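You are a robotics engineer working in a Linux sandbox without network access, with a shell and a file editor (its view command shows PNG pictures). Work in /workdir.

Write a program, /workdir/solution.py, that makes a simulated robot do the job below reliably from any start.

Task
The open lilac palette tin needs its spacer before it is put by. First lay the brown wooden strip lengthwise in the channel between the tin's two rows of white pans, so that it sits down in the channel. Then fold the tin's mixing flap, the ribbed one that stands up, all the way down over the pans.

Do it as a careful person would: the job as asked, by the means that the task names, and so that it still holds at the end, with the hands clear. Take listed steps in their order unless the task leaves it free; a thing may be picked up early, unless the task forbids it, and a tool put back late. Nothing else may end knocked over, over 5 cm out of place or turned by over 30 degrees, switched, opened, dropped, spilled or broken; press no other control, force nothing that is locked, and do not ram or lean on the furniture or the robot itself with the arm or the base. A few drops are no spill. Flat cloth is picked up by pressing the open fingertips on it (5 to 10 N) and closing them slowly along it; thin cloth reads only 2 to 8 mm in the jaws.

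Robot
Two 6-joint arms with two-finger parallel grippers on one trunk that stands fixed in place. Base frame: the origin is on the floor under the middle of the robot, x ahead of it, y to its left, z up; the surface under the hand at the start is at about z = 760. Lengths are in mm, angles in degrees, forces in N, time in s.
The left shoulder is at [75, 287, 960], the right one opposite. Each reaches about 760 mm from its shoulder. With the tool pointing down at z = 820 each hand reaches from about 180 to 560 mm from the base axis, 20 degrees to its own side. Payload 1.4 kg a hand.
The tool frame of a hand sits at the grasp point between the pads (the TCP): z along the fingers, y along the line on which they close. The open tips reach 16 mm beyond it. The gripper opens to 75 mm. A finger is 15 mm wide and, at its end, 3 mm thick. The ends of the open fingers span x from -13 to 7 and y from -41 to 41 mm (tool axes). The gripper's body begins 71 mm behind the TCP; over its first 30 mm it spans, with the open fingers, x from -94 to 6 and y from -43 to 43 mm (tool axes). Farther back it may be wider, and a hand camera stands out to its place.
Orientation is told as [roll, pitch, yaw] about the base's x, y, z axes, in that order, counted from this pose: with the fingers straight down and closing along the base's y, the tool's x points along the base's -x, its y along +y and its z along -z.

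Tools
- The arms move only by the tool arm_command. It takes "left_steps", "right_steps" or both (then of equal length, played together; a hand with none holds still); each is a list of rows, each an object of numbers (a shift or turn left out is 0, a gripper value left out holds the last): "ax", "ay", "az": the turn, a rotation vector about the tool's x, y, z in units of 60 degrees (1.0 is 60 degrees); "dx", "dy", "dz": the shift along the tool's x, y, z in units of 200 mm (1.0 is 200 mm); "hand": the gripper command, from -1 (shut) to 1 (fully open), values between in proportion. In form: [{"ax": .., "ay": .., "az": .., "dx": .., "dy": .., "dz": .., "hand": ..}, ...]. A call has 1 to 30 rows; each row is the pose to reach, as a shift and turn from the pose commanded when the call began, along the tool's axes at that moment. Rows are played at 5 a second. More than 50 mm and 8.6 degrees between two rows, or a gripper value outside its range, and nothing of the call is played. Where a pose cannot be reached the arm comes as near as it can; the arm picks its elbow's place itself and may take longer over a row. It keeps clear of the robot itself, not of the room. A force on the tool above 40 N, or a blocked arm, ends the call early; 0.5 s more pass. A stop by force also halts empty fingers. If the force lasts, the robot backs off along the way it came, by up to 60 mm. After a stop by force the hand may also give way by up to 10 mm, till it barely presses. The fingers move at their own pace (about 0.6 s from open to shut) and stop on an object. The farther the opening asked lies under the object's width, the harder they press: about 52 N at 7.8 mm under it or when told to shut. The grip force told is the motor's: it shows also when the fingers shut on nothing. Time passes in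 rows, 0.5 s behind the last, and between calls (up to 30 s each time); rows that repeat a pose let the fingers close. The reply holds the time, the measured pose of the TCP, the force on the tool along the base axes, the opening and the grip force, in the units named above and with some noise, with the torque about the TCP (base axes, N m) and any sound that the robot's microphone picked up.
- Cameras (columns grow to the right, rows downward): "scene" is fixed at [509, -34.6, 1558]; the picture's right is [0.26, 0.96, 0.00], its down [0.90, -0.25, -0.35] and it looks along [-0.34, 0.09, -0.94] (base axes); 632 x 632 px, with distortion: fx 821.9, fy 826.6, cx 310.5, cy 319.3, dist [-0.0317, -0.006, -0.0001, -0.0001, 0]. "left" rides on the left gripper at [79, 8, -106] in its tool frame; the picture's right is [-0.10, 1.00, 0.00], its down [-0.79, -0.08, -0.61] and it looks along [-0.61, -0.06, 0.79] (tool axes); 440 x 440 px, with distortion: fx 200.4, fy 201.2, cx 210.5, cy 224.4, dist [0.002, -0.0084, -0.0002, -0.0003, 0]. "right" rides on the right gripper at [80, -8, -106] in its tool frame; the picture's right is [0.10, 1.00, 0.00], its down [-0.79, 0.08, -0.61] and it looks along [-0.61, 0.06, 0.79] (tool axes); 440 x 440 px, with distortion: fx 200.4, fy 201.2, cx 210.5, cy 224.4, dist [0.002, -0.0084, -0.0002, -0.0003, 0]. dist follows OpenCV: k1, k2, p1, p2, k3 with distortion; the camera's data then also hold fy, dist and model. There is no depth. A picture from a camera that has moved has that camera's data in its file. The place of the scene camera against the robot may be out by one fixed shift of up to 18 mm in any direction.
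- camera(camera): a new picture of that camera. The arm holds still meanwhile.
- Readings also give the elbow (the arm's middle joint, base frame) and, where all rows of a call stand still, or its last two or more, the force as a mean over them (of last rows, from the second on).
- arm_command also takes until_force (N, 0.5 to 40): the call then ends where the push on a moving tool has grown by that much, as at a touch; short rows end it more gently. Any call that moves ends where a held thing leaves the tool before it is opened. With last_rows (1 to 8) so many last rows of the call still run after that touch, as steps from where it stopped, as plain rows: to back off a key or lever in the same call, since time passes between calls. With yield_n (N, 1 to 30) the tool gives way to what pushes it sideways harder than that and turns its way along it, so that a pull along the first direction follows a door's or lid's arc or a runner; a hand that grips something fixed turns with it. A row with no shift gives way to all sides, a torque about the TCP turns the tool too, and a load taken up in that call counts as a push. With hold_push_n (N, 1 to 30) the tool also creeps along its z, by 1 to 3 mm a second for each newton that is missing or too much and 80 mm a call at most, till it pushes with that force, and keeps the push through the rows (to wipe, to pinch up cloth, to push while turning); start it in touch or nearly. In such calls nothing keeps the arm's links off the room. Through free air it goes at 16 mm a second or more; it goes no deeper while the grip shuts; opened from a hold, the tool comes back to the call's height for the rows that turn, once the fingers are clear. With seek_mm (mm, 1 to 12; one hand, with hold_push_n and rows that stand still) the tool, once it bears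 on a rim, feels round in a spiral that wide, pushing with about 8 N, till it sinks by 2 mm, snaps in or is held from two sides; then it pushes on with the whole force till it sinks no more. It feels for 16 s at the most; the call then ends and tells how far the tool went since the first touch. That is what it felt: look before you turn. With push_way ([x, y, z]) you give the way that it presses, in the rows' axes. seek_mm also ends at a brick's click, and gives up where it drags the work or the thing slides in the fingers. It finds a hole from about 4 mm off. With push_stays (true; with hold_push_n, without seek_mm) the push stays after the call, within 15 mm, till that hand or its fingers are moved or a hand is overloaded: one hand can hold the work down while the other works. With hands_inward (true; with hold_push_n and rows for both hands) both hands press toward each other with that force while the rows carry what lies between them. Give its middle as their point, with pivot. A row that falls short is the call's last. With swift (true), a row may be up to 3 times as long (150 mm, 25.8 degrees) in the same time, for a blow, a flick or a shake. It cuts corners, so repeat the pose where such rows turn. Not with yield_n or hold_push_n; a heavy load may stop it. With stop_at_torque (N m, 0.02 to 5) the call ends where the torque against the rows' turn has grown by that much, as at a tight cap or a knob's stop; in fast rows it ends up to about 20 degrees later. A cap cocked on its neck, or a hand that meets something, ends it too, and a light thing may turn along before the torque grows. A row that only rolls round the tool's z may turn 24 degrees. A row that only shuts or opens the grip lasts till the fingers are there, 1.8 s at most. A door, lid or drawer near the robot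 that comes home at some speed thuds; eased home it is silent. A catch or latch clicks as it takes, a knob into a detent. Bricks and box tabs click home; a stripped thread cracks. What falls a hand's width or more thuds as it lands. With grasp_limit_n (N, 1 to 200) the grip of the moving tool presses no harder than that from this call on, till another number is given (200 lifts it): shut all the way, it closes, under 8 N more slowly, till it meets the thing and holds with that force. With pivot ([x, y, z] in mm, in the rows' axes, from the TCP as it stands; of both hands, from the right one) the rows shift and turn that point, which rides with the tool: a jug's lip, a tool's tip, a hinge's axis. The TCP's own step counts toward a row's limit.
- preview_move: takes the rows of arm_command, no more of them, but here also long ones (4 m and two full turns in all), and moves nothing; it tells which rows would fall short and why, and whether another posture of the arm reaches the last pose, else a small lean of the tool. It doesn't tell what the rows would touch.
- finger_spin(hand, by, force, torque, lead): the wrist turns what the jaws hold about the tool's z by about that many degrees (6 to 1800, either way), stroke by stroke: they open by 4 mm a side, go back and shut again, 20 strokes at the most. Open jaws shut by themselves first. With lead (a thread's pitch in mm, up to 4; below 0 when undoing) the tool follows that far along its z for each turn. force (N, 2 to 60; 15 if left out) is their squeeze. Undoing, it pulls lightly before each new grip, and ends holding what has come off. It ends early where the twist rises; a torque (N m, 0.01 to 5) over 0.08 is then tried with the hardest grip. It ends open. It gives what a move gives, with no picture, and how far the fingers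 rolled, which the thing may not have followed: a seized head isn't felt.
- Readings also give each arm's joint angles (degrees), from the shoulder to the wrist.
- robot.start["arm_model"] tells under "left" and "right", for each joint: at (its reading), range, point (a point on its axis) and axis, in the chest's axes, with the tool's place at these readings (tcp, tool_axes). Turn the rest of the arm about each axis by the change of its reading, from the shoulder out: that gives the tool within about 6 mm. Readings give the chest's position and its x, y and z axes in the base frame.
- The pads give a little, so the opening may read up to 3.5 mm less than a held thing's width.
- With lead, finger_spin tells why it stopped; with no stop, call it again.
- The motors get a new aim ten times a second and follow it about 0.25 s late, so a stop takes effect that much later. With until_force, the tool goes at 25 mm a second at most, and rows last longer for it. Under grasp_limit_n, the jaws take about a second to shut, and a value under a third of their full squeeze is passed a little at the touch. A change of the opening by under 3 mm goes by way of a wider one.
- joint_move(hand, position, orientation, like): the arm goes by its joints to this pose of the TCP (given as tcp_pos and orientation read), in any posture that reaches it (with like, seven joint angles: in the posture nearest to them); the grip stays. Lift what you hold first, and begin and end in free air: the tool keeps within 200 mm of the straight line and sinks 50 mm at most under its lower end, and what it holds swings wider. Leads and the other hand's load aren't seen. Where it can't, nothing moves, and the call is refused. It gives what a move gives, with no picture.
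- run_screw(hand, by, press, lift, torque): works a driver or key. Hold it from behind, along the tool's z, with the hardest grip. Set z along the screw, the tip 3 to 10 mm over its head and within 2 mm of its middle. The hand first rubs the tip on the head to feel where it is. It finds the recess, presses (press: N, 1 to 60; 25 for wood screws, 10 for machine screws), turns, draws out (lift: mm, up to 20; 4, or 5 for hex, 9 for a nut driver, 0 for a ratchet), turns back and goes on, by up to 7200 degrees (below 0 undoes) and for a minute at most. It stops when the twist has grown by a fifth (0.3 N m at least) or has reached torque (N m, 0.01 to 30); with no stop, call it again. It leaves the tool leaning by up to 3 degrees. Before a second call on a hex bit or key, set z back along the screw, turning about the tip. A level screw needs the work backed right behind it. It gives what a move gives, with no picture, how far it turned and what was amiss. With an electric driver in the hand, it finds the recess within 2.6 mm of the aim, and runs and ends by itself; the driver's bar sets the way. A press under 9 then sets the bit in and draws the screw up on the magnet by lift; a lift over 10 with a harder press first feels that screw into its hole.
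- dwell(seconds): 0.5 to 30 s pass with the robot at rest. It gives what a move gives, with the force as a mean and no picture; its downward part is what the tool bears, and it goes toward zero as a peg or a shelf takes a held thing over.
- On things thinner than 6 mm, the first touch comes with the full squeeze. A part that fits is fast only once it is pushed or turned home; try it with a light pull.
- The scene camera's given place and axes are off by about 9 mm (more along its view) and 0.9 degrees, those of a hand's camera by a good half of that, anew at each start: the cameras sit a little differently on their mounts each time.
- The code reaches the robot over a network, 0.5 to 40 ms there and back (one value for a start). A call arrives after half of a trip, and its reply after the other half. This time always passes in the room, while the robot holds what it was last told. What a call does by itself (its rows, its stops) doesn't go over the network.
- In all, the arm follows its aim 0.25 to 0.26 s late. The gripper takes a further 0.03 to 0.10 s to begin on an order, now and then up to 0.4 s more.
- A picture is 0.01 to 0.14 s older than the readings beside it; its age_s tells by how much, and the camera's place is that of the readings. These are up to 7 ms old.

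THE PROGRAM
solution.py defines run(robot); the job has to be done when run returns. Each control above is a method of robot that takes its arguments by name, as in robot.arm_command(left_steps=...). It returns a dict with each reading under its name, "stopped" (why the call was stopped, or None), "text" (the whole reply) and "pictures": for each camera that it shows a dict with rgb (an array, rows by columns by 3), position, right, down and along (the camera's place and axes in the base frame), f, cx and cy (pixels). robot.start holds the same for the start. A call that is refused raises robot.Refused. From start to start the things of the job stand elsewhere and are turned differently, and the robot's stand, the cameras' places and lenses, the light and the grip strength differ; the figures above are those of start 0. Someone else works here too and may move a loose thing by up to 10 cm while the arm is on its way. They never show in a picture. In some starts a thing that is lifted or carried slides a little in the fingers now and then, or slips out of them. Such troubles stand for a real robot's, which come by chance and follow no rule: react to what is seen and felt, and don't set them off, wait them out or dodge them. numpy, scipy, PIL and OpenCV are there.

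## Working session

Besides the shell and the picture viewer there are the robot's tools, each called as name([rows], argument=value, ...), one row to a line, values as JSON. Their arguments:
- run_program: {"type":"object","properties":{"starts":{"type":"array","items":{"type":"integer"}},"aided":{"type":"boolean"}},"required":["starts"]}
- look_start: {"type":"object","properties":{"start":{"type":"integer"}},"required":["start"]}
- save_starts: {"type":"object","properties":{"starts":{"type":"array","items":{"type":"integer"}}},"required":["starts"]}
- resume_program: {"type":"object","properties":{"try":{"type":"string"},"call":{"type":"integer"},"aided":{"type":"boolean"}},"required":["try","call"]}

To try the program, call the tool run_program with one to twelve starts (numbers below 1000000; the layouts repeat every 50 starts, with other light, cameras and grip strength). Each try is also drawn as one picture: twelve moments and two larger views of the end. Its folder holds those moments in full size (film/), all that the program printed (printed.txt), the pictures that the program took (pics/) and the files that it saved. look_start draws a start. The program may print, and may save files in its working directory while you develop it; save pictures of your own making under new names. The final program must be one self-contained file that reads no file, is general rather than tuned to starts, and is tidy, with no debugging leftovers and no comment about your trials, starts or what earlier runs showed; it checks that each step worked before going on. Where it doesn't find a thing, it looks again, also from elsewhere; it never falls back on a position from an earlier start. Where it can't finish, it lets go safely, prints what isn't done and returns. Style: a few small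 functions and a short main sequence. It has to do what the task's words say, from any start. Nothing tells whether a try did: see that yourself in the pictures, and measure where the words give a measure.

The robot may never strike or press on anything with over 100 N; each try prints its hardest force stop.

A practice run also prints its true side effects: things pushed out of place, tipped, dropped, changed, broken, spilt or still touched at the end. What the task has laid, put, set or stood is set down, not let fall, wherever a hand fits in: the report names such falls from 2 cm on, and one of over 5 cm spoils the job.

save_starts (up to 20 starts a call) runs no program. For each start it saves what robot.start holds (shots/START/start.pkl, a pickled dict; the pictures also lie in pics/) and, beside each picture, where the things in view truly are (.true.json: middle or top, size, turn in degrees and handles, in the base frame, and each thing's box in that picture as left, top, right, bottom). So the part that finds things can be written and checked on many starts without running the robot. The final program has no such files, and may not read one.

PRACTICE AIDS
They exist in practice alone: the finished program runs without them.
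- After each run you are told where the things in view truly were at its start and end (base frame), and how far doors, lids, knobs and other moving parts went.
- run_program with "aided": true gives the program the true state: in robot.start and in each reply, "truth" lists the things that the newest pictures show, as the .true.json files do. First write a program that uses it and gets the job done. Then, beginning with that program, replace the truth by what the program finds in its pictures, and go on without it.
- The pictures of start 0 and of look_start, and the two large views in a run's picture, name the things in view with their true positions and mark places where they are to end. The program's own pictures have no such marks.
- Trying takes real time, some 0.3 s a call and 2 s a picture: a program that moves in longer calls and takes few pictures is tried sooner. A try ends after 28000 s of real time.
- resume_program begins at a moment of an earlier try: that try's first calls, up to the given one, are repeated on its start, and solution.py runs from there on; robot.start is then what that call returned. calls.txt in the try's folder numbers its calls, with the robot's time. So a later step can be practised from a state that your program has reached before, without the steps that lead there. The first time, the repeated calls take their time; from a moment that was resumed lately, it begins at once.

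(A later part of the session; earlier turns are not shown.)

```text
truly, at the end (base frame, mm): wooden strip middle [416.0, -247.0, 768.0], turned -93.0 degrees; pan rack channel top [416.0, -248.0, 763.0], turned -93.0 degrees; mixing flap middle [367.0, -107.0, 809.0], turned to 100.2 degrees (shut 0.0, open 184.0); pan rack spring tab middle [384.0, -297.0, 767.0], turned to -1.3 degrees (shut -5.0, open 12.0); half pan middle [395.0, -297.0, 768.0], turned -93.0 degrees; pan rack spring tab middle [385.0, -280.0, 767.0], turned to -1.3 degrees (shut -5.0, open 12.0); half pan middle [396.0, -281.0, 768.0], turned -93.0 degrees; pan rack spring tab middle [386.0, -263.0, 767.0], turned to -1.7 degrees (shut -5.0, open 12.0); steel ruler middle [410.0, 440.0, 761.0], turned -89.0 degrees; half pan middle [397.0, -265.0, 768.0], turned -94.0 degrees; half pan middle [398.0, -247.0, 777.0], turned -113.0 degrees; half pan middle [431.0, -299.0, 770.0], turned -93.0 degrees; pan rack spring tab middle [388.0, -247.0, 767.0], turned to -5.0 degrees (shut -5.0, open 12.0); half pan middle [432.0, -283.0, 768.0], turned -93.0 degrees; pan rack spring tab middle [388.0, -230.0, 767.0], turned to -1.7 degrees (shut -5.0, open 12.0); half pan middle [433.0, -267.0, 768.0], turned -93.0 degrees
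truly, parts that move: mixing flap turns from 0 (shut) to 184 (open) degrees: 100 at the start, 100 to 100.2 on the way, 100.2 at the end; palette lid turns from 0 (shut) to 180 (open) degrees: 180 at the start, 180 to 180 on the way, 180 at the end; pan rack spring tab turns from -5 (shut) to 12 (open) degrees: -1.3 at the start, -1.3 to -1.3 on the way, -1.3 at the end; pan rack spring tab turns from -5 (shut) to 12 (open) degrees: -1.3 at the start, -1.3 to -1.3 on the way, -1.3 at the end; pan rack spring tab turns from -5 (shut) to 12 (open) degrees: -1.3 at the start, -1.3 to -1.3 on the way, -1.3 at the end; pan rack spring tab turns from -5 (shut) to 12 (open) degrees: -1.3 at the start, -1.3 to -1.3 on the way, -1.3 at the end; pan rack spring tab turns from -5 (shut) to 12 (open) degrees: -1.3 at the start, -1.3 to -1.3 on the way, -1.3 at the end; pan rack spring tab turns from -5 (shut) to 12 (open) degrees: -1.3 at the start, -1.3 to -1.3 on the way, -1.3 at the end
Not done: the strip is not laid and the flap is not folded (the tin was not found).

start 27: the program ran to its end; ended at 208 s after 115 calls; force stops 0; side effects: none; picture: runs/027_start27/film.png
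truly, at the start (base frame, mm): wooden strip middle [377.0, 184.0, 765.0], turned -28.0 degrees; pan rack channel top [509.0, -5.0, 765.0], turned -90.0 degrees; mixing flap middle [469.0, -5.0, 809.0], turned to 100.0 degrees (shut 0.0, open 184.0); pan rack spring tab middle [480.0, -55.0, 769.0], turned to -1.3 degrees (shut -5.0, open 12.0); pan rack spring tab middle [480.0, -38.0, 769.0], turned to -1.3 degrees (shut -5.0, open 12.0); half pan middle [490.0, -55.0, 770.0], turned -90.0 degrees; pan rack spring tab middle [480.0, -22.0, 769.0], turned to -1.3 degrees (shut -5.0, open 12.0); half pan middle [490.0, -38.0, 770.0], turned -90.0 degrees; pan rack spring tab middle [480.0, 45.0, 769.0], turned to -1.3 degrees (shut -5.0, open 12.0); half pan middle [490.0, -22.0, 770.0], turned -90.0 degrees; pan rack spring tab middle [480.0, -5.0, 769.0], turned to -1.3 degrees (shut -5.0, open 12.0); half pan middle [490.0, 45.0, 770.0], turned -90.0 degrees; half pan middle [490.0, -5.0, 770.0], turned -90.0 degrees; pan rack spring tab middle [480.0, 28.0, 769.0], turned to -1.3 degrees (shut -5.0, open 12.0); pan rack spring tab middle [480.0, 12.0, 769.0], turned to -1.3 degrees (shut -5.0, open 12.0); half pan middle [490.0, 28.0, 770.0], turned -90.0 degrees
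truly, at the end (base frame, mm): wooden strip middle [515.0, -7.0, 770.0], turned -88.0 degrees; pan rack channel top [515.0, -5.0, 765.0], turned -88.0 degrees; mixing flap middle [514.0, -4.0, 777.0], turned to -0.0 degrees (shut 0.0, open 184.0); steel ruler middle [510.0, 540.0, 761.0], turned -89.0 degrees; pencil middle [555.0, 519.0, 763.0], turned -93.0 degrees; paint tube middle [653.0, -363.0, 769.0], turned -86.0 degrees; paint tube middle [652.0, -339.0, 769.0], turned -91.0 degrees; paint tube middle [652.0, -283.0, 769.0], turned -89.0 degrees; paint tube middle [657.0, -308.0, 769.0], turned -86.0 degrees; paint tube middle [662.0, -387.0, 769.0], turned -78.0 degrees; paint tube middle [654.0, -256.0, 769.0], turned -90.0 degrees; watercolour paper sheet middle [645.0, 500.0, 760.0]; paint tube middle [650.0, -224.0, 769.0], turned -87.0 degrees; eraser middle [565.0, 670.0, 766.0], turned -65.0 degrees
truly, parts that move: mixing flap turns from 0 (shut) to 184 (open) degrees: 100 at the start, -0 to 100.2 on the way, -0 at the end; pan rack spring tab turns from -5 (shut) to 12 (open) degrees: -1.3 at the start, -1.3 to -1.3 on the way, -1.3 at the end; pan rack spring tab turns from -5 (shut) to 12 (open) degrees: -1.3 at the start, -1.3 to -1.3 on the way, -1.3 at the end; pan rack spring tab turns from -5 (shut) to 12 (open) degrees: -1.3 at the start, -1.3 to -1.3 on the way, -1.3 at the end; pan rack spring tab turns from -5 (shut) to 12 (open) degrees: -1.3 at the start, -1.3 to -1.3 on the way, -1.3 at the end; pan rack spring tab turns from -5 (shut) to 12 (open) degrees: -1.3 at the start, -1.3 to -1.3 on the way, -1.3 at the end; pan rack spring tab turns from -5 (shut) to 12 (open) degrees: -1.3 at the start, -1.3 to -1.3 on the way, -1.3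 at the end; pan rack spring tab turns from -5 (shut) to 12 (open) degrees: -1.3 at the start, -1.3 to -1.3 on the way, -1.3 at the end
Done: the strip lies in the channel and the flap is down.

start 32: the program ran to its end; ended at 176 s after 106 calls; force stops 0; side effects: none; picture: runs/027_start32/film.png
truly, at the start (base frame, mm): wooden strip middle [359.0, 114.0, 765.0], turned -106.0 degrees; pan rack channel top [409.0, -55.0, 765.0], turned -90.0 degrees; mixing flap middle [369.0, -55.0, 809.0], turned to 100.0 degrees (shut 0.0, open 184.0); half pan middle [390.0, -5.0, 770.0], turned -90.0 degrees; half pan middle [390.0, -105.0, 770.0], turned -90.0 degrees; half pan middle [390.0, -88.0, 770.0], turned -90.0 degrees; half pan middle [390.0, -22.0, 770.0], turned -90.0 degrees; half pan middle [390.0, -72.0, 770.0], turned -90.0 degrees; half pan middle [390.0, -55.0, 770.0], turned -90.0 degrees; half pan middle [390.0, -38.0, 770.0], turned -90.0 degrees; half pan middle [427.0, -105.0, 770.0], turned -90.0 degrees; half pan middle [427.0, -88.0, 770.0], turned -90.0 degrees; half pan middle [427.0, -22.0, 770.0], turned -90.0 degrees; palette tin middle [409.0, -55.0, 769.0], turned -90.0 degrees; half pan middle [427.0, -72.0, 770.0], turned -90.0 degrees; pan rack middle [409.0, -55.0, 768.0], turned -90.0 degrees
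truly, at the end (base frame, mm): wooden strip middle [409.0, -54.0, 770.0], turned -90.0 degrees; pan rack channel top [409.0, -56.0, 765.0], turned -90.0 degrees; mixing flap middle [411.0, -55.0, 777.0], turned to -0.0 degrees (shut 0.0, open 184.0); steel ruler middle [410.0, 490.0, 761.0], turned -89.0 degrees; pencil middle [455.0, 469.0, 763.0], turned -93.0 degrees; paint tube middle [552.0, -389.0, 769.0], turned -91.0 degrees; paint tube middle [552.0, -333.0, 769.0], turned -89.0 degrees; paint tube middle [557.0, -358.0, 769.0], turned -86.0 degrees; paint tube middle [553.0, -413.0, 769.0], turned -86.0 degrees; paint tube middle [554.0, -306.0, 769.0], turned -90.0 degrees; paint tube middle [550.0, -274.0, 769.0], turned -87.0 degrees; paint tube middle [562.0, -437.0, 769.0], turned -78.0 degrees; half pan middle [391.0, -106.0, 770.0], turned -90.0 degrees; half pan middle [428.0, -106.0, 770.0], turned -90.0 degrees; tube cap middle [591.0, -389.0, 774.0], turned -91.0 degrees; tube cap middle [590.0, -332.0, 774.0], turned -89.0 degrees
truly, parts that move: mixing flap turns from 0 (shut) to 184 (open) degrees: 100 at the start, -0 to 100.3 on the way, -0 at the end; pan rack spring tab turns from -5 (shut) to 12 (open) degrees: -1.3 at the start, -1.3 to -1.3 on the way, -1.3 at the end; pan rack spring tab turns from -5 (shut) to 12 (open) degrees: -1.3 at the start, -1.3 to -1.3 on the way, -1.3 at the end; pan rack spring tab turns from -5 (shut) to 12 (open) degrees: -1.3 at the start, -1.3 to -1.3 on the way, -1.3 at the end; pan rack spring tab turns from -5 (shut) to 12 (open) degrees: -1.3 at the start, -1.4 to -1.3 on the way, -1.4 at the end; pan rack spring tab turns from -5 (shut) to 12 (open) degrees: -1.3 at the start, -1.3 to -1.3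 on the way, -1.3 at the end; pan rack spring tab turns from -5 (shut) to 12 (open) degrees: -1.3 at the start, -1.3 to -1.3 on the way, -1.3 at the end; pan rack spring tab turns from -5 (shut) to 12 (open) degrees: -1.3 at the start, -1.3 to -1.3 on the way, -1.3 at the end
Done: the strip lies in the channel and the flap is down.

start 33: the program ran to its end; ended at 179 s after 107 calls; force stops 0; side effects: none; picture: runs/027_start33/film.png
truly, at the start (base frame, mm): wooden strip middle [395.0, 187.0, 765.0], turned 122.0 degrees; pan rack channel top [459.0, -5.0, 765.0], turned -90.0 degrees; mixing flap middle [419.0, -5.0, 809.0], turned to 100.0 degrees (shut 0.0, open 184.0); half pan middle [440.0, -55.0, 770.0], turned -90.0 degrees; half pan middle [440.0, -38.0, 770.0], turned -90.0 degrees; half pan middle [440.0, -22.0, 770.0], turned -90.0 degrees; half pan middle [440.0, -5.0, 770.0], turned -90.0 degrees; half pan middle [477.0, -55.0, 770.0], turned -90.0 degrees; half pan middle [440.0, 45.0, 770.0], turned -90.0 degrees; half pan middle [440.0, 12.0, 770.0], turned -90.0 degrees; half pan middle [477.0, -38.0, 770.0], turned -90.0 degrees; palette tin middle [459.0, -5.0, 769.0], turned -90.0 degrees; pan rack middle [459.0, -5.0, 768.0], turned -90.0 degrees; half pan middle [477.0, -22.0, 770.0], turned -90.0 degrees; half pan middle [440.0, 28.0, 770.0], turned -90.0 degrees; half pan middle [477.0, -5.0, 770.0], turned -90.0 degrees
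truly, at the end (base frame, mm): wooden strip middle [460.0, -3.0, 770.0], turned 91.0 degrees; pan rack channel top [461.0, -4.0, 765.0], turned -89.0 degrees; mixing flap middle [463.0, -4.0, 777.0], turned to -0.0 degrees (shut 0.0, open 184.0); steel ruler middle [460.0, 540.0, 761.0], turned -89.0 degrees; pencil middle [505.0, 519.0, 763.0], turned -93.0 degrees; paint tube middle [607.0, -308.0, 769.0], turned -86.0 degrees; paint tube middle [602.0, -283.0, 769.0], turned -89.0 degrees; paint tube middle [612.0, -387.0, 769.0], turned -78.0 degrees; paint tube middle [604.0, -256.0, 769.0], turned -90.0 degrees; paint tube middle [600.0, -224.0, 769.0], turned -87.0 degrees; watercolour paper sheet middle [595.0, 500.0, 760.0]; eraser middle [515.0, 670.0, 766.0], turned -65.0 degrees; half pan middle [478.0, 46.0, 770.0], turned -89.0 degrees; half pan middle [478.0, 29.0, 770.0], turned -89.0 degrees; pan rack middle [461.0, -4.0, 768.0], turned -89.0 degrees; palette tin middle [462.0, -4.0, 769.0], turned -89.0 degrees
truly, parts that move: mixing flap turns from 0 (shut) to 184 (open) degrees: 100 at the start, -0 to 100.5 on the way, -0 at the end; pan rack spring tab turns from -5 (shut) to 12 (open) degrees: -1.3 at the start, -1.3 to -1.3 on the way, -1.3 at the end; palette lid turns from 0 (shut) to 180 (open) degrees: 180 at the start, 180 to 180 on the way, 180 at the end; pan rack spring tab turns from -5 (shut) to 12 (open) degrees: -1.3 at the start, -1.3 to -1.3 on the way, -1.3 at the end; pan rack spring tab turns from -5 (shut) to 12 (open) degrees: -1.3 at the start, -1.3 to -1.3 on the way, -1.3 at the end; pan rack spring tab turns from -5 (shut) to 12 (open) degrees: -1.3 at the start, -1.3 to -1.3 on the way, -1.3 at the end; pan rack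 spring tab turns from -5 (shut) to 12 (open) degrees: -1.3 at the start, -1.3 to -1.3 on the way, -1.3 at the end; pan rack spring tab turns from -5 (shut) to 12 (open) degrees: -1.3 at the start, -1.3 to -1.3 on the way, -1.3 at the end
Done: the strip lies in the channel and the flap is down.

start 34: the program ran to its end; ended at 195 s after 109 calls; force stops 0; side effects: none; picture: runs/027_start34/film.png
truly, at the start (base frame, mm): wooden strip middle [359.0, 123.0, 765.0], turned -88.0 degrees; pan rack channel top [459.0, -55.0, 765.0], turned -90.0 degrees; mixing flap middle [419.0, -55.0, 809.0], turned to 100.0 degrees (shut 0.0, open 184.0); half pan middle [440.0, -105.0, 770.0], turned -90.0 degrees; half pan middle [440.0, -88.0, 770.0], turned -90.0 degrees; half pan middle [440.0, -72.0, 770.0], turned -90.0 degrees; half pan middle [477.0, -105.0, 770.0], turned -90.0 degrees; half pan middle [440.0, -55.0, 770.0], turned -90.0 degrees; half pan middle [477.0, -88.0, 770.0], turned -90.0 degrees; pan rack spring tab middle [487.0, -105.0, 769.0], turned to -1.3 degrees (shut -5.0, open 12.0); pan rack spring tab middle [487.0, -88.0, 769.0], turned to -1.3 degrees (shut -5.0, open 12.0); half pan middle [477.0, -72.0, 770.0], turned -90.0 degrees; half pan middle [440.0, -38.0, 770.0], turned -90.0 degrees; palette tin middle [459.0, -55.0, 769.0], turned -90.0 degrees; pan rack middle [459.0, -55.0, 768.0], turned -90.0 degrees; pan rack spring tab middle [487.0, -72.0, 769.0], turned to -1.3 degrees (shut -5.0, open 12.0)
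truly, at the end (base frame, mm): wooden strip middle [463.0, -54.0, 770.0], turned -90.0 degrees; pan rack channel top [463.0, -56.0, 765.0], turned -90.0 degrees; mixing flap middle [461.0, -55.0, 777.0], turned to -0.0 degrees (shut 0.0, open 184.0); steel ruler middle [460.0, 490.0, 761.0], turned -89.0 degrees; pencil middle [505.0, 469.0, 763.0], turned -93.0 degrees; paint tube middle [602.0, -333.0, 769.0], turned -89.0 degrees; paint tube middle [602.0, -389.0, 769.0], turned -91.0 degrees; paint tube middle [603.0, -413.0, 769.0], turned -86.0 degrees; paint tube middle [607.0, -358.0, 769.0], turned -86.0 degrees; paint tube middle [604.0, -306.0, 769.0], turned -90.0 degrees; paint tube middle [600.0, -274.0, 769.0], turned -87.0 degrees; half pan middle [481.0, -106.0, 770.0], turned -90.0 degrees; watercolour paper sheet middle [595.0, 450.0, 760.0]; paint tube middle [612.0, -437.0, 769.0], turned -78.0 degrees; half pan middle [481.0, -89.0, 770.0], turned -90.0 degrees; eraser middle [515.0, 620.0, 766.0], turned -65.0 degrees
truly, parts that move: mixing flap turns from 0 (shut) to 184 (open) degrees: 100 at the start, -0 to 100.2 on the way, -0 at the end; pan rack spring tab turns from -5 (shut) to 12 (open) degrees: -1.3 at the start, -1.3 to -1.3 on the way, -1.3 at the end; pan rack spring tab turns from -5 (shut) to 12 (open) degrees: -1.3 at the start, -1.3 to -1.3 on the way, -1.3 at the end; pan rack spring tab turns from -5 (shut) to 12 (open) degrees: -1.3 at the start, -1.3 to -1.3 on the way, -1.3 at the end; pan rack spring tab turns from -5 (shut) to 12 (open) degrees: -1.3 at the start, -1.4 to -1.3 on the way, -1.4 at the end; pan rack spring tab turns from -5 (shut) to 12 (open) degrees: -1.3 at the start, -1.3 to -1.3 on the way,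 -1.3 at the end; pan rack spring tab turns from -5 (shut) to 12 (open) degrees: -1.3 at the start, -1.3 to -1.3 on the way, -1.3 at the end; pan rack spring tab turns from -5 (shut) to 12 (open) degrees: -1.3 at the start, -1.3 to -1.3 on the way, -1.3 at the end
Done: the strip lies in the channel and the flap is down.

start 36: the program ran to its end; ended at 199 s after 119 calls; force stops 0; side effects: none; picture: runs/027_start36/film.png
truly, at the start (base frame, mm): wooden strip middle [312.0, 89.0, 765.0], turned 100.0 degrees; pan rack channel top [409.0, -105.0, 765.0], turned -90.0 degrees; mixing flap middle [369.0, -105.0, 809.0], turned to 100.0 degrees (shut 0.0, open 184.0); half pan middle [390.0, -55.0, 770.0], turned -90.0 degrees; half pan middle [390.0, -72.0, 770.0], turned -90.0 degrees; half pan middle [390.0, -88.0, 770.0], turned -90.0 degrees; half pan middle [427.0, -55.0, 770.0], turned -90.0 degrees; half pan middle [427.0, -72.0, 770.0], turned -90.0 degrees; half pan middle [390.0, -105.0, 770.0], turned -90.0 degrees; half pan middle [390.0, -155.0, 770.0], turned -90.0 degrees; half pan middle [390.0, -138.0, 770.0], turned -90.0 degrees; half pan middle [427.0, -88.0, 770.0], turned -90.0 degrees; half pan middle [390.0, -122.0, 770.0], turned -90.0 degrees; palette tin middle [409.0, -105.0, 769.0], turned -90.0 degrees; pan rack middle [409.0, -105.0, 768.0], turned -90.0 degrees; half pan middle [427.0, -105.0, 770.0], turned -90.0 degrees
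truly, at the end (base frame, mm): wooden strip middle [412.0, -106.0, 770.0], turned 91.0 degrees; pan rack channel top [412.0, -105.0, 765.0], turned -89.0 degrees; mixing flap middle [411.0, -105.0, 777.0], turned to -0.0 degrees (shut 0.0, open 184.0); steel ruler middle [410.0, 440.0, 761.0], turned -89.0 degrees; pencil middle [455.0, 419.0, 763.0], turned -93.0 degrees; paint tube middle [552.0, -383.0, 769.0], turned -89.0 degrees; watercolour paper sheet middle [545.0, 400.0, 760.0]; paint tube middle [550.0, -324.0, 769.0], turned -87.0 degrees; paint tube middle [554.0, -356.0, 769.0], turned -90.0 degrees; paint tube middle [557.0, -408.0, 769.0], turned -86.0 degrees; paint tube middle [552.0, -439.0, 769.0], turned -91.0 degrees; eraser middle [465.0, 570.0, 766.0], turned -65.0 degrees; paint tube middle [553.0, -463.0, 769.0], turned -86.0 degrees; tube cap middle [590.0, -382.0, 774.0], turned -89.0 degrees; palette tin middle [410.0, -105.0, 769.0], turned -89.0 degrees; tube cap middle [588.0, -322.0, 774.0], turned -87.0 degrees
truly, parts that move: mixing flap turns from 0 (shut) to 184 (open) degrees: 100 at the start, -0 to 100.1 on the way, -0 at the end; pan rack spring tab turns from -5 (shut) to 12 (open) degrees: -1.3 at the start, -1.4 to -1.3 on the way, -1.4 at the end; palette lid turns from 0 (shut) to 180 (open) degrees: 180 at the start, 180 to 180 on the way, 180 at the end; pan rack spring tab turns from -5 (shut) to 12 (open) degrees: -1.3 at the start, -1.3 to -1.3 on the way, -1.3 at the end; pan rack spring tab turns from -5 (shut) to 12 (open) degrees: -1.3 at the start, -1.3 to -1.3 on the way, -1.3 at the end; pan rack spring tab turns from -5 (shut) to 12 (open) degrees: -1.3 at the start, -1.3 to -1.3 on the way, -1.3 at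 the end; pan rack spring tab turns from -5 (shut) to 12 (open) degrees: -1.3 at the start, -1.3 to -1.3 on the way, -1.3 at the end; pan rack spring tab turns from -5 (shut) to 12 (open) degrees: -0 at the start, -0 to -0 on the way, -0 at the end
Done: the strip lies in the channel and the flap is down.

start 37: the program ran to its end; ended at 140 s after 70 calls; force stops 0; side effects: none; picture: runs/027_start37/film.png
truly, at the start (base frame, mm): wooden strip middle [345.0, 57.0, 765.0], turned -1.0 degrees; pan rack channel top [459.0, -105.0, 765.0], turned -90.0 degrees; mixing flap middle [419.0, -105.0, 809.0], turned to 100.0 degrees (shut 0.0, open 184.0); half pan middle [440.0, -155.0, 770.0], turned -90.0 degrees; half pan middle [440.0, -138.0, 770.0], turned -90.0 degrees; half pan middle [440.0, -122.0, 770.0], turned -90.0 degrees; half pan middle [440.0, -105.0, 770.0], turned -90.0 degrees; half pan middle [477.0, -155.0, 770.0], turned -90.0 degrees; half pan middle [477.0, -138.0, 770.0], turned -90.0 degrees; half pan middle [440.0, -88.0, 770.0], turned -90.0 degrees; palette tin middle [459.0, -105.0, 769.0], turned -90.0 degrees; half pan middle [477.0, -122.0, 770.0], turned -90.0 degrees; pan rack middle [459.0, -105.0, 768.0], turned -90.0 degrees; half pan middle [440.0, -72.0, 770.0], turned -90.0 degrees; half pan middle [477.0, -105.0, 770.0], turned -90.0 degrees; half pan middle [477.0, -88.0, 770.0], turned -90.0 degrees
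truly, at the end (base frame, mm): wooden strip middle [464.0, -105.0, 770.0], turned 91.0 degrees; pan rack channel top [464.0, -106.0, 765.0], turned -89.0 degrees; mixing flap middle [462.0, -105.0, 777.0], turned to -0.0 degrees (shut 0.0, open 184.0); steel ruler middle [460.0, 440.0, 761.0], turned -89.0 degrees; pencil middle [505.0, 419.0, 763.0], turned -93.0 degrees; half pan middle [483.0, -156.0, 770.0], turned -89.0 degrees; eraser middle [515.0, 570.0, 766.0], turned -65.0 degrees; watercolour paper sheet middle [595.0, 400.0, 760.0]; paint tube middle [602.0, -383.0, 769.0], turned -89.0 degrees; paint tube middle [600.0, -324.0, 769.0], turned -87.0 degrees; paint tube middle [604.0, -356.0, 769.0], turned -90.0 degrees; palette tin middle [462.0, -105.0, 769.0], turned -89.0 degrees; paint tube middle [607.0, -408.0, 769.0], turned -86.0 degrees; paint tube middle [602.0, -439.0, 769.0], turned -91.0 degrees; pan rack middle [464.0, -106.0, 768.0], turned -89.0 degrees; paint tube middle [603.0, -463.0, 769.0], turned -86.0 degrees
truly, parts that move: mixing flap turns from 0 (shut) to 184 (open) degrees: 100 at the start, -0 to 100.5 on the way, -0 at the end; palette lid turns from 0 (shut) to 180 (open) degrees: 180 at the start, 180 to 180 on the way, 180 at the end; pan rack spring tab turns from -5 (shut) to 12 (open) degrees: -1.3 at the start, -1.3 to -1.3 on the way, -1.3 at the end; pan rack spring tab turns from -5 (shut) to 12 (open) degrees: -1.3 at the start, -1.3 to -1.3 on the way, -1.3 at the end; pan rack spring tab turns from -5 (shut) to 12 (open) degrees: -1.3 at the start, -1.3 to -1.3 on the way, -1.3 at the end; pan rack spring tab turns from -5 (shut) to 12 (open) degrees: -1.3 at the start, -1.3 to -1.3 on the way, -1.3 at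 the end; pan rack spring tab turns from -5 (shut) to 12 (open) degrees: -1.3 at the start, -1.3 to -1.3 on the way, -1.3 at the end; pan rack spring tab turns from -5 (shut) to 12 (open) degrees: -0 at the start, -0 to -0 on the way, -0 at the end
Done: the strip lies in the channel and the flap is down.

start 38: the program ran to its end; ended at 225 s after 128 calls; force stops 0; side effects: none; picture: runs/027_start38/film.png
truly, at the start (base frame, mm): wooden strip middle [410.0, 156.0, 766.0], turned -60.0 degrees; pan rack channel top [459.0, -5.0, 765.0], turned -90.0 degrees; mixing flap middle [419.0, -5.0, 809.0], turned to 100.0 degrees (shut 0.0, open 184.0); half pan middle [440.0, -55.0, 770.0], turned -90.0 degrees; half pan middle [440.0, -38.0, 770.0], turned -90.0 degrees; half pan middle [440.0, -22.0, 770.0], turned -90.0 degrees; half pan middle [440.0, -5.0, 770.0], turned -90.0 degrees; half pan middle [477.0, -55.0, 770.0], turned -90.0 degrees; half pan middle [477.0, -38.0, 770.0], turned -90.0 degrees; half pan middle [440.0, 12.0, 770.0], turned -90.0 degrees; palette tin middle [459.0, -5.0, 769.0], turned -90.0 degrees; pan rack middle [459.0, -5.0, 768.0], turned -90.0 degrees; half pan middle [477.0, -22.0, 770.0], turned -90.0 degrees; half pan middle [440.0, 28.0, 770.0], turned -90.0 degrees; half pan middle [477.0, -5.0, 770.0], turned -90.0 degrees; half pan middle [440.0, 45.0, 770.0], turned -90.0 degrees
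truly, at the end (base frame, mm): wooden strip middle [461.0, -2.0, 770.0], turned -89.0 degrees; pan rack channel top [461.0, -5.0, 765.0], turned -89.0 degrees; mixing flap middle [461.0, -5.0, 777.0], turned to -0.0 degrees (shut 0.0, open 184.0); steel ruler middle [460.0, 540.0, 761.0], turned -89.0 degrees; pencil middle [505.0, 519.0, 763.0], turned -93.0 degrees; paint tube middle [612.0, -387.0, 769.0], turned -78.0 degrees; paint tube middle [607.0, -308.0, 769.0], turned -86.0 degrees; paint tube middle [602.0, -283.0, 769.0], turned -89.0 degrees; paint tube middle [604.0, -256.0, 769.0], turned -90.0 degrees; watercolour paper sheet middle [595.0, 500.0, 760.0]; paint tube middle [600.0, -224.0, 769.0], turned -87.0 degrees; tube cap middle [640.0, -282.0, 774.0], turned -89.0 degrees; tube cap middle [646.0, -306.0, 774.0], turned -86.0 degrees; half pan middle [442.0, 45.0, 770.0], turned -89.0 degrees; tube cap middle [642.0, -256.0, 774.0], turned -90.0 degrees; tube cap middle [638.0, -222.0, 774.0], turned -87.0 degrees
truly, parts that move: mixing flap turns from 0 (shut) to 184 (open) degrees: 100 at the start, -0 to 100.3 on the way, -0 at the end; pan rack spring tab turns from -5 (shut) to 12 (open) degrees: -1.3 at the start, -1.3 to -1.3 on the way, -1.3 at the end; pan rack spring tab turns from -5 (shut) to 12 (open) degrees: -1.3 at the start, -1.3 to -1.3 on the way, -1.3 at the end; pan rack spring tab turns from -5 (shut) to 12 (open) degrees: -1.3 at the start, -1.3 to -1.3 on the way, -1.3 at the end; pan rack spring tab turns from -5 (shut) to 12 (open) degrees: -1.3 at the start, -1.3 to -1.3 on the way, -1.3 at the end; pan rack spring tab turns from -5 (shut) to 12 (open) degrees: -1.3 at the start, -1.3 to -1.3 on the way, -1.3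 at the end; palette lid turns from 0 (shut) to 180 (open) degrees: 180 at the start, 180 to 180 on the way, 180 at the end; pan rack spring tab turns from -5 (shut) to 12 (open) degrees: -1.3 at the start, -1.3 to -1.3 on the way, -1.3 at the end
Done: the strip lies in the channel and the flap is down.

start 39: the program ran to its end; ended at 440 s after 235 calls; force stops 0; side effects: none; picture: runs/027_start39/film.png
truly, at the start (base frame, mm): wooden strip middle [423.0, 89.0, 766.0], turned -104.0 degrees; pan rack channel top [459.0, -105.0, 765.0], turned -90.0 degrees; mixing flap middle [419.0, -105.0, 809.0], turned to 100.0 degrees (shut 0.0, open 184.0); half pan middle [440.0, -155.0, 770.0], turned -90.0 degrees; half pan middle [440.0, -138.0, 770.0], turned -90.0 degrees; half pan middle [440.0, -122.0, 770.0], turned -90.0 degrees; half pan middle [440.0, -105.0, 770.0], turned -90.0 degrees; half pan middle [440.0, -88.0, 770.0], turned -90.0 degrees; half pan middle [440.0, -72.0, 770.0], turned -90.0 degrees; palette tin middle [459.0, -105.0, 769.0], turned -90.0 degrees; pan rack middle [459.0, -105.0, 768.0], turned -90.0 degrees; half pan middle [440.0, -55.0, 770.0], turned -90.0 degrees; half pan middle [477.0, -155.0, 770.0], turned -90.0 degrees; half pan middle [477.0, -138.0, 770.0], turned -90.0 degrees; half pan middle [477.0, -122.0, 770.0], turned -90.0 degrees; half pan middle [477.0, -105.0, 770.0], turned -90.0 degrees
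truly, at the end (base frame, mm): wooden strip middle [459.0, -105.0, 770.0], turned -90.0 degrees; pan rack channel top [460.0, -106.0, 765.0], turned -90.0 degrees; mixing flap middle [460.0, -105.0, 777.0], turned to -0.0 degrees (shut 0.0, open 184.0); steel ruler middle [460.0, 440.0, 761.0], turned -89.0 degrees; pencil middle [505.0, 419.0, 763.0], turned -93.0 degrees; half pan middle [478.0, -155.0, 770.0], turned -91.0 degrees; half pan middle [478.0, -139.0, 770.0], turned -91.0 degrees; paint tube middle [602.0, -383.0, 769.0], turned -89.0 degrees; paint tube middle [600.0, -324.0, 769.0], turned -87.0 degrees; half pan middle [478.0, -123.0, 770.0], turned -90.0 degrees; paint tube middle [604.0, -356.0, 769.0], turned -90.0 degrees; eraser middle [515.0, 570.0, 766.0], turned -65.0 degrees; watercolour paper sheet middle [595.0, 400.0, 760.0]; paint tube middle [607.0, -408.0, 769.0], turned -86.0 degrees; palette tin middle [460.0, -105.0, 769.0], turned -90.0 degrees; pan rack middle [460.0, -106.0, 768.0], turned -90.0 degrees
truly, parts that move: mixing flap turns from 0 (shut) to 184 (open) degrees: 100 at the start, -0 to 100.3 on the way, -0 at the end; palette lid turns from 0 (shut) to 180 (open) degrees: 180 at the start, 180 to 180 on the way, 180 at the end; pan rack spring tab turns from -5 (shut) to 12 (open) degrees: -1.3 at the start, -1.3 to -1.3 on the way, -1.3 at the end; pan rack spring tab turns from -5 (shut) to 12 (open) degrees: -1.3 at the start, -1.3 to -1.3 on the way, -1.3 at the end; pan rack spring tab turns from -5 (shut) to 12 (open) degrees: -1.3 at the start, -1.3 to -1.3 on the way, -1.3 at the end; pan rack spring tab turns from -5 (shut) to 12 (open) degrees: -1.3 at the start, -1.3 to -1.3 on the way, -1.3 at the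 end; pan rack spring tab turns from -5 (shut) to 12 (open) degrees: -1.3 at the start, -1.7 to -1.3 on the way, -1.7 at the end; pan rack spring tab turns from -5 (shut) to 12 (open) degrees: -1.3 at the start, -1.3 to -1.3 on the way, -1.3 at the end
Done: the strip lies in the channel and the flap is down.
```

```bash
cd /workdir && python3 sm.py 027
```

```text
start4 [194.8s] PICK l 1.1 d5.4 w14.0 held@23 [10.4 -0. -4.3](305 109 791 y-51) PICK r 1.8 d4.6 w13.4 held@65 [-10.3 -0.9 -2.2](277 -21 790 y-94) ROLL 12 s(4.3,16.5) <72:tin 0.61> s(-5.3,5.1) s(-0.4,8.3) s(-0.6,7.3) s(-4.9,6.5) s(-1.8,-7.9) s(-0.7,-7.1) WOOD 1.00 TOP@100 x7 0.1 sv6 FLAP 2.6 wood 0.0 lilac 0.6 Done:
start6 [169.5s] PICK r 1.5 d4.2 w13.6 held@27 [-9.7 -0.8 -2.4](404 113 796 y54) ROLL 12 s(0.5,14.8) s(-5.5,6.9) s(-1.1,5.2) s(-0.7,8.7) s(-2.2,8.3) s(-0.4,-7.5) s(0.4,-6.5) WOOD 1.00 TOP@64 x2 1.1 sv7 {[72]thud} FLAP 2.1 wood 0.0 lilac 0.9 Done:
start12 [370.8s] PICK r 2.8 d5.1 w13.7 held@24 [-9.6 -0.4 -2.7](409 162 797 y37) <25:tin 0.48> ROLL 10 s(-3.1,16.6) s(-3.4,7.8) s(-2.0,7.6) s(0.7,-2.2) s(0.4,6.1) s(-5.5,5.5) s(-3.6,8.9) s(4.7,0.6) s(2.9,8.8) s(-3.8,6.6) s(0.5,5.8) s(-0.9,10.0) s(4.9,0.1) s(7.3,12.8) s(-2.5,9.5) s(4.1,-0.3) <94:str 0.58> PICK r 4.2 d4.5 w13.8 held@109 [-9.2 -1. -3.2](507 -143 797 y89) ROLL 11 s(-1.3,19.1) s(-3.2,8.3) s(-1.7,9.3) s(-0.9,-7.8) s(-0.4,-7.1) WOOD 1.00 TOP@141 x1 0.1 sv10 {[149]thud} FLAP 2.0 wood 0.0 lilac 0.6 Done:
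start26 [208.8s] <8:str 0.50> PICK r 1.8 d4.8 w13.8 held@24 [-9.5 -0.4 -2.1](299 82 794 y-86) <25:tin 0.13> ROLL 12 s(-6.6,17.9) s(-1.8,8.7) s(-0.5,-7.1) s(0.1,-6.5) WOOD 1.00 <52:tin 0.57> TOP@52 x-1 4.0 sv7 <79:tin 0.30> <81:tin 0.38> <84:tin 0.47> <87:tin 0.40> <90:tin 0.27> <93:tin 0.22> <96:tin 0.45> <99:tin 0.15> <102:tin 0.55> <105:tin 0.42> <108:tin 0.29> <111:tin 0.20> Not done: the strip is not laid and the flap is not folded (the tin was not found).
start27 [208.2s] <8:str 0.59> PICK l 1.7 d4.3 w14.0 held@23 [ 9.9 0. -6.2](374 186 790 y-28) PICK r 1.8 d4.4 w13.8 held@64 [-10.5 -0.6 -2.3](374 15 794 y-91) ROLL 7 s(0.7,23.6) s(-2.3,6.9) s(0.7,-2.2) s(-0.4,5.1) s(-2.4,6.8) s(-0.4,-7.2) s(-0.2,-4.8) WOOD 1.00 TOP@101 x3 1.2 sv9 {[110]thud} FLAP 3.2 wood 0.0 lilac 0.8 Done:
start32 [176.5s] PICK l 2.4 d5.2 w13.9 held@23 [10.8 0.4 -5.8](356 116 790 y-106) <24:tin 0.61> PICK r 1.3 d5.1 w13.7 held@63 [-9.8 -0.4 -1.2](287 -13 790 y-93) <64:tin 0.44> ROLL 12 s(2.5,20.5) s(-3.0,5.0) s(-0.1,-7.1) s(0.2,-5.4) WOOD 1.00 TOP@93 x6 1.5 sv5 {[101]thud} FLAP 2.4 wood 0.0 lilac 0.7 Done:
start33 [178.6s] PICK l 2.0 d4.1 w13.6 held@23 [10.9 0.1 -7.1](392 188 789 y121) PICK r 1.9 d5.0 w13.8 held@64 [-10.6 -0.6 -1.8](328 23 788 y88) ROLL 12 s(0.8,17.5) s(-1.7,8.3) s(-0.6,-7.4) s(0.2,-6.8) WOOD 1.00 TOP@94 x1 0.4 sv4 {[100]thud} FLAP 2.5 wood 0.0 lilac 0.8 Done:
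start34 [194.7s] <8:str 0.50> PICK l 3.1 d4.8 w13.6 held@23 [ 9.9 0.6 -6.6](355 125 790 y-88) <48:str 0.50> PICK r 1.7 d4.1 w13.7 held@65 [-9.6 -0.4 -2.4](324 -37 789 y-84) ROLL 12 s(-1.4,17.8) s(-2.1,9.0) s(-1.7,7.8) s(-0.2,-7.4) s(0.6,-6.7) WOOD 1.00 TOP@95 x2 1.3 sv9 {[103]thud} FLAP 1.8 wood 0.0 lilac 0.7 Done:
start36 [199.2s] <13:str 0.00> PICK l 1.7 d5.0 w13.9 held@37 [11.9 0.5 -5.3](328 180 790 y100) PICK r 3.5 d5.4 w13.5 held@76 [-11.2 -1. -3.1](287 -64 791 y88) ROLL 12 s(-3.2,23.1) s(-2.3,3.6) s(-1.0,-6.8) s(-0.5,-6.3) WOOD 1.00 TOP@104 x4 0.2 sv11 {[111]thud} FLAP 2.7 wood 0.0 lilac 0.5 Done:
start37 [139.6s] <8:str 0.45> PICK r 2.6 d5.6 w13.8 held@24 [-9.8 -0.8 -2.2](343 54 795 y-1) ROLL 12 s(-3.0,21.1) s(-2.4,3.4) s(-0.7,9.3) s(-1.8,8.1) s(-1.7,-7.0) s(-0.4,-6.2) WOOD 1.00 TOP@57 x3 0.3 sv9 {[63]thud} FLAP 2.6 wood 0.0 lilac 0.7 Done:
start38 [224.7s] DRAG left 0 0 [52. 30. 0.] 20.0 PICK l 3.3 d4.8 w13.9 held@45 [11.3 -0.1 -7.3](426 163 795 y-81) PICK r 0.9 d5.0 w14.0 held@85 [-10.2 -0.2 -0.7](334 32 794 y-89) <86:tin 0.49> ROLL 12 s(1.1,23.3) s(-2.6,2.9) s(0.2,-6.7) s(0.8,-5.2) WOOD 1.00 TOP@115 x5 1.6 sv3 {[123]thud} FLAP 2.4 wood 0.0 lilac 0.6 Done:
start39 [439.8s] PICK l 1.8 d4.5 w13.7 held@24 [11.3 0.3 -6.6](420 91 791 y-104) <25:tin 0.60> PICK r 1.5 d4.9 w13.5 held@64 [-9.4 -0.5 -1.7](336 -64 789 y-94) ROLL 12 s(3.6,22.0) <72:tin 0.38> s(-7.9,7.3) <96:str 0.61> PICK r 2.8 d5.0 w13.6 held@111 [-9.5 -0.6 -2.5](446 -243 791 y-91) ROLL 12 s(-0.4,21.3) <118:tin 0.33> s(-9.6,9.3) <143:str 0.59> PICK r 3.2 d5.0 w13.6 held@158 [-9.8 -0.6 -2.8](446 -246 791 y-92) ROLL 12 s(3.6,22.8) <166:tin 0.41> s(-9.3,9.9) <168:tin 0.58> s(-1.0,6.8) <170:tin 0.55> s(-3.1,4.2) s(2.6,-0.5) <174:tin 0.46> s(3.0,11.3) <177:tin 0.52> s(0.2,6.3) <179:tin 0.60> s(-0.2,7.2) <181:tin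 0.42> s(-8.1,9.1) <183:tin 0.53> s(-3.0,4.0) s(7.0,-0.9) s(5.4,7.2) s(-2.0,7.4) s(1.7,-1.1) s(2.6,7.8) s(-1.1,7.2) s(-4.0,6.9) s(-0.2,8.1) s(-1.9,7.9) s(-0.5,-7.8) s(0.0,-6.3) WOOD 1.00 TOP@222 x6 0.0 sv8 {[228]thud} FLAP 2.6 wood 0.0 lilac 0.7 Done:
```

```bash
cd /workdir && sed -n '/^ROLL/,/\[64\]/p' runs/027_start26/trace.txt | cut -c1-170; cat show.py
```

```text
ROLL 12
   [29] picture right [([402.0, -106.0, 798.0], -90.0, 1, None), ([369.0, -105.0, 809.0], None, None, 100.0)]
      fit strip_marks [404.4 -96.3 798.2] [ -0.    0.3 -86.3] 1.00
      fit tin_marks [411.1 -96.1 775.1] [ 0.  -0.3  3.6] 0.91
SIGHT [ -6.6 -53.8  17.9  -6.7  54.2  18.5] tips 25.216811906744663
   [30] r 61.8 [414.2, -107.9, 811.8] [12.6, -36.5, 88.3] F [-2.8, 0.1, -0.4] w 13.8  
   [31] picture right [([407.0, -102.0, 796.0], -89.0, 14, None), ([369.0, -105.0, 809.0], None, None, 100.0)]
      fit strip_marks [409.  -94.  795.5] [-11.8   8.2 -86.5] 1.00
      fit tin_marks [410.9 -97.3 774.7] [ 0.5 -0.9  2.6] 0.93
SIGHT [ -1.8 -49.3   8.7  -3.2  57.7  23.1] tips 21.415132069124503
   [32] r 68.8 [417.5, -109.0, 794.3] [4.8, -35.9, 91.1] F [-5.3, -1.9, 1.5] w 13.8  
   [33] picture right [([412.0, -104.0, 777.0], -90.0, 9, None), ([370.0, -105.0, 809.0], None, None, 100.0)]
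      fit strip_marks [414.2 -92.8 777.7] [ -5.4   5.6 -86.9] 0.83
      fit tin_marks [414.  -96.  774.5] [-0.1 -0.8  3.6] 0.98
SIGHT [ -0.5 -50.   -7.1   0.5  57.4   3.5] tips 3.7087465106112028
   [34] r 73.2 [415.9, -106.3, 793.6] [-2.4, -31.8, 94.9] F [0.2, -0.4, 3.0] w 13.8  
   [35] picture right [([413.0, -103.0, 775.0], -90.0, 4, None), ([371.0, -105.0, 809.0], None, None, 100.1)]
      fit strip_marks [415.1 -93.3 775.6] [  0.5   2.3 -86.5] 0.85
      fit tin_marks [414.5 -95.2 775. ] [ 0.1 -0.2  4.2] 0.87
SIGHT [  0.1 -51.9  -6.5   1.5  56.   -2.4] tips 2.1810216530394158
   [36] r 75.5 [415.8, -106.6, 793.6] [-2.4, -31.5, 94.9] F [-1.1, -1.7, 1.0] w 18.5  
   [37] r 77.1 [415.1, -109.4, 881.7] [-1.6, -31.3, 94.3] F [3.5, 1.6, -2.4] w 18.5  
   [38] r 77.9 [413.7, -110.3, 883.4] [-1.1, -31.1, 94.1] F [-4.6, 1.0, -2.3] w 18.5  
   [39] r 80.6 [304.4, -366.7, 948.0] [0.1, -13.2, 30.6] F [-2.2, 2.0, -3.9] w 18.5  
   [40] picture scene [([411.0, -103.0, 770.0], -90.0, 0, None), ([372.0, -105.0, 809.0], None, None, 100.1)]
      fit tin_marks [ 406.9 -120.4  763.1] [3.1 3.  1.5] 0.73
   [41] r 84.8 [382.9, -181.3, 890.2] [-1.9, -28.4, 91.8] F [-3.8, -0.5, 0.1] w 74.8  
   [42] picture right [([411.0, -103.0, 770.0], -90.0, 0, None), ([372.0, -105.0, 809.0], None, None, 100.1)]
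      fit tin_marks [410.7 -94.4 770.2] [-0.4 -1.1  3.8] 0.99
   [43] picture right [([411.0, -103.0, 770.0], -90.0, 0, None), ([372.0, -105.0, 809.0], None, None, 100.1)]
WOOD 1.0
   [44] r 87.3 [407.8, -107.3, 849.5] [-2.9, -28.7, 95.3] F [-4.4, -2.4, 0.8] w 4.0  
   [45] r 93.3 [408.8, -105.4, 807.0] [-3.0, -28.5, 95.3] F [1.0, 0.7, 0.6] w 4.0  
   [46] r 94.0 [409.9, -105.0, 806.3] [-3.5, -28.7, 95.5] F [3.6, 0.1, 2.4] w 4.0  
   [47] r 94.8 [410.9, -104.7, 804.4] [-3.8, -28.8, 95.6] F [-0.1, -0.3, 2.0] w 4.0  
   [48] r 95.5 [410.5, -105.1, 800.9] [-3.8, -28.8, 95.6] F [0.1, -0.3, 2.5] w 4.0  
   [49] r 96.2 [411.1, -105.0, 797.1] [-3.8, -28.8, 95.6] F [-0.6, -0.6, 1.7] w 4.0  
   [50] r 97.0 [410.8, -104.8, 794.1] [-3.8, -28.8, 95.6] F [0.4, -0.6, 3.2] w 4.1  
   [51] r 97.7 [410.7, -104.3, 794.1] [-3.8, -28.8, 95.6] F [1.1, -0.1, 3.9] w 4.0  
   [52] picture right [([411.0, -103.0, 770.0], -90.0, 0, None), ([372.0, -105.0, 809.0], None, None, 100.2)]
      fit tin_marks [411.6 -92.6 772. ] [ 0.9 -0.7  2.8] 0.57
TOP [-1.3 -9.3  5.8] less 1.8087353949729277 by survey [ 1.8 -8.5  7.4]
   [53] r 99.3 [406.9, -107.2, 798.6] [-1.5, -28.3, 93.7] F [-1.4, -0.3, -4.3] w 20.0  
   [54] r 104.7 [412.5, -104.3, 802.6] [-3.0, -28.8, 94.3] F [-0.1, -0.3, -0.1] w 20.0  
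   [55] r 105.4 [414.4, -103.3, 802.8] [-3.6, -29.0, 94.6] F [1.2, 0.1, 1.7] w 20.0  
   [56] r 106.2 [414.0, -103.9, 799.4] [-3.6, -29.0, 94.6] F [-3.4, -0.3, 2.3] w 20.0  
   [57] r 106.9 [413.8, -103.7, 794.9] [-3.6, -28.9, 94.6] F [0.4, 0.0, 1.4] w 20.0  
   [58] r 107.7 [414.2, -103.5, 793.4] [-3.7, -29.0, 94.6] F [-0.8, -0.7, 2.4] w 20.2  
   [59] r 108.4 [414.3, -103.6, 789.7] [-3.8, -29.0, 94.7] F [-3.6, -1.1, 3.3] w 20.2  
   [60] r 109.2 [414.7, -103.3, 788.6] [-3.8, -29.1, 94.7] F [-0.6, -0.4, 4.6] w 20.2  
   [61] r 109.9 [414.0, -102.4, 788.3] [-3.8, -29.1, 94.8] F [0.1, -1.0, 7.6] w 20.3  
   [62] r 115.6 [414.5, -102.5, 788.5] [-3.8, -29.4, 94.7] F [-3.4, -2.3, 7.2] w 17.8  
   [63] r 116.8 [410.3, -104.9, 808.6] [-2.5, -29.0, 94.0] F [-0.7, -0.2, -4.3] w 17.8  
   [64] r 120.5 [416.5, -247.2, 808.2] [-2.9, -27.3, 94.0] F [2.0, 1.2, -1.1] w 17.8  
"""show.py run scale cols [crop=..] calls... : pictures with the fits drawn"""
import sys,pickle,glob,cv2,numpy as np
ims=[]; sc=float(sys.argv[1]); cols=int(sys.argv[2]); crop=None; plain=False
for a in sys.argv[3:]:
    if a.startswith('crop='): crop=list(map(int,a[5:].split(','))); continue
    if a=='plain': plain=True; continue
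    run,calls=a.split(':'); d=sorted(glob.glob(f'/workdir/runs/{run}'))[-1]
    L,F=pickle.load(open(d+'/log.pkl','rb'))
    allc=[i for i,e in enumerate(L) if e[0]=='camera']
    if calls=='all': calls=allc
    elif '-' in calls: lo,hi=map(int,calls.split('-')); calls=[c for c in allc if lo<=c<=hi]
    else: calls=list(map(int,calls.split(',')))
    for c in calls:
        p=list(L[c][2]['pictures'].values())[0]; k=sc*440/p['rgb'].shape[0]
        im=cv2.resize(np.ascontiguousarray(p['rgb'][...,::-1]),(int(440*sc),)*2,interpolation=cv2.INTER_CUBIC if k>1 else cv2.INTER_AREA); txt=f'{d.split("/")[-1]} {c}'
        for f in F:
            if f['call']==c:
                txt+=' %s %.2f'%(f['name'][:3],f['share'])
                if not plain:
                  for u in f['pixels']:
                    u=np.round((u+.5)*k-.5).astype(int)
                    if np.abs(u).max()<5000: cv2.circle(im,tuple(u.tolist()),1 if sc>1.6 else 0,(0,0,255) if f['name'][:3]=='tin' else (0,255,0),-1)
        if crop: im=im[int(crop[1]*sc):int(crop[3]*sc),int(crop[0]*sc):int(crop[2]*sc)].copy()
        cv2.putText(im,txt,(3,13),0,0.42,(0,0,0),3); cv2.putText(im,txt,(3,13),0,0.42,(0,255,255),1); ims.append(im)
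while len(ims)%cols: ims.append(np.zeros_like(ims[0]))
cv2.imwrite('/workdir/tmp/a.png',np.vstack([np.hstack(ims[i:i+cols]) for i in range(0,len(ims),cols)]))
```

```bash
cd /workdir && python3 show.py 1.2 3 '027_start26:42,52' '027_start39:70,72,118' '027_start12:94'
```

```text
(no output)
```

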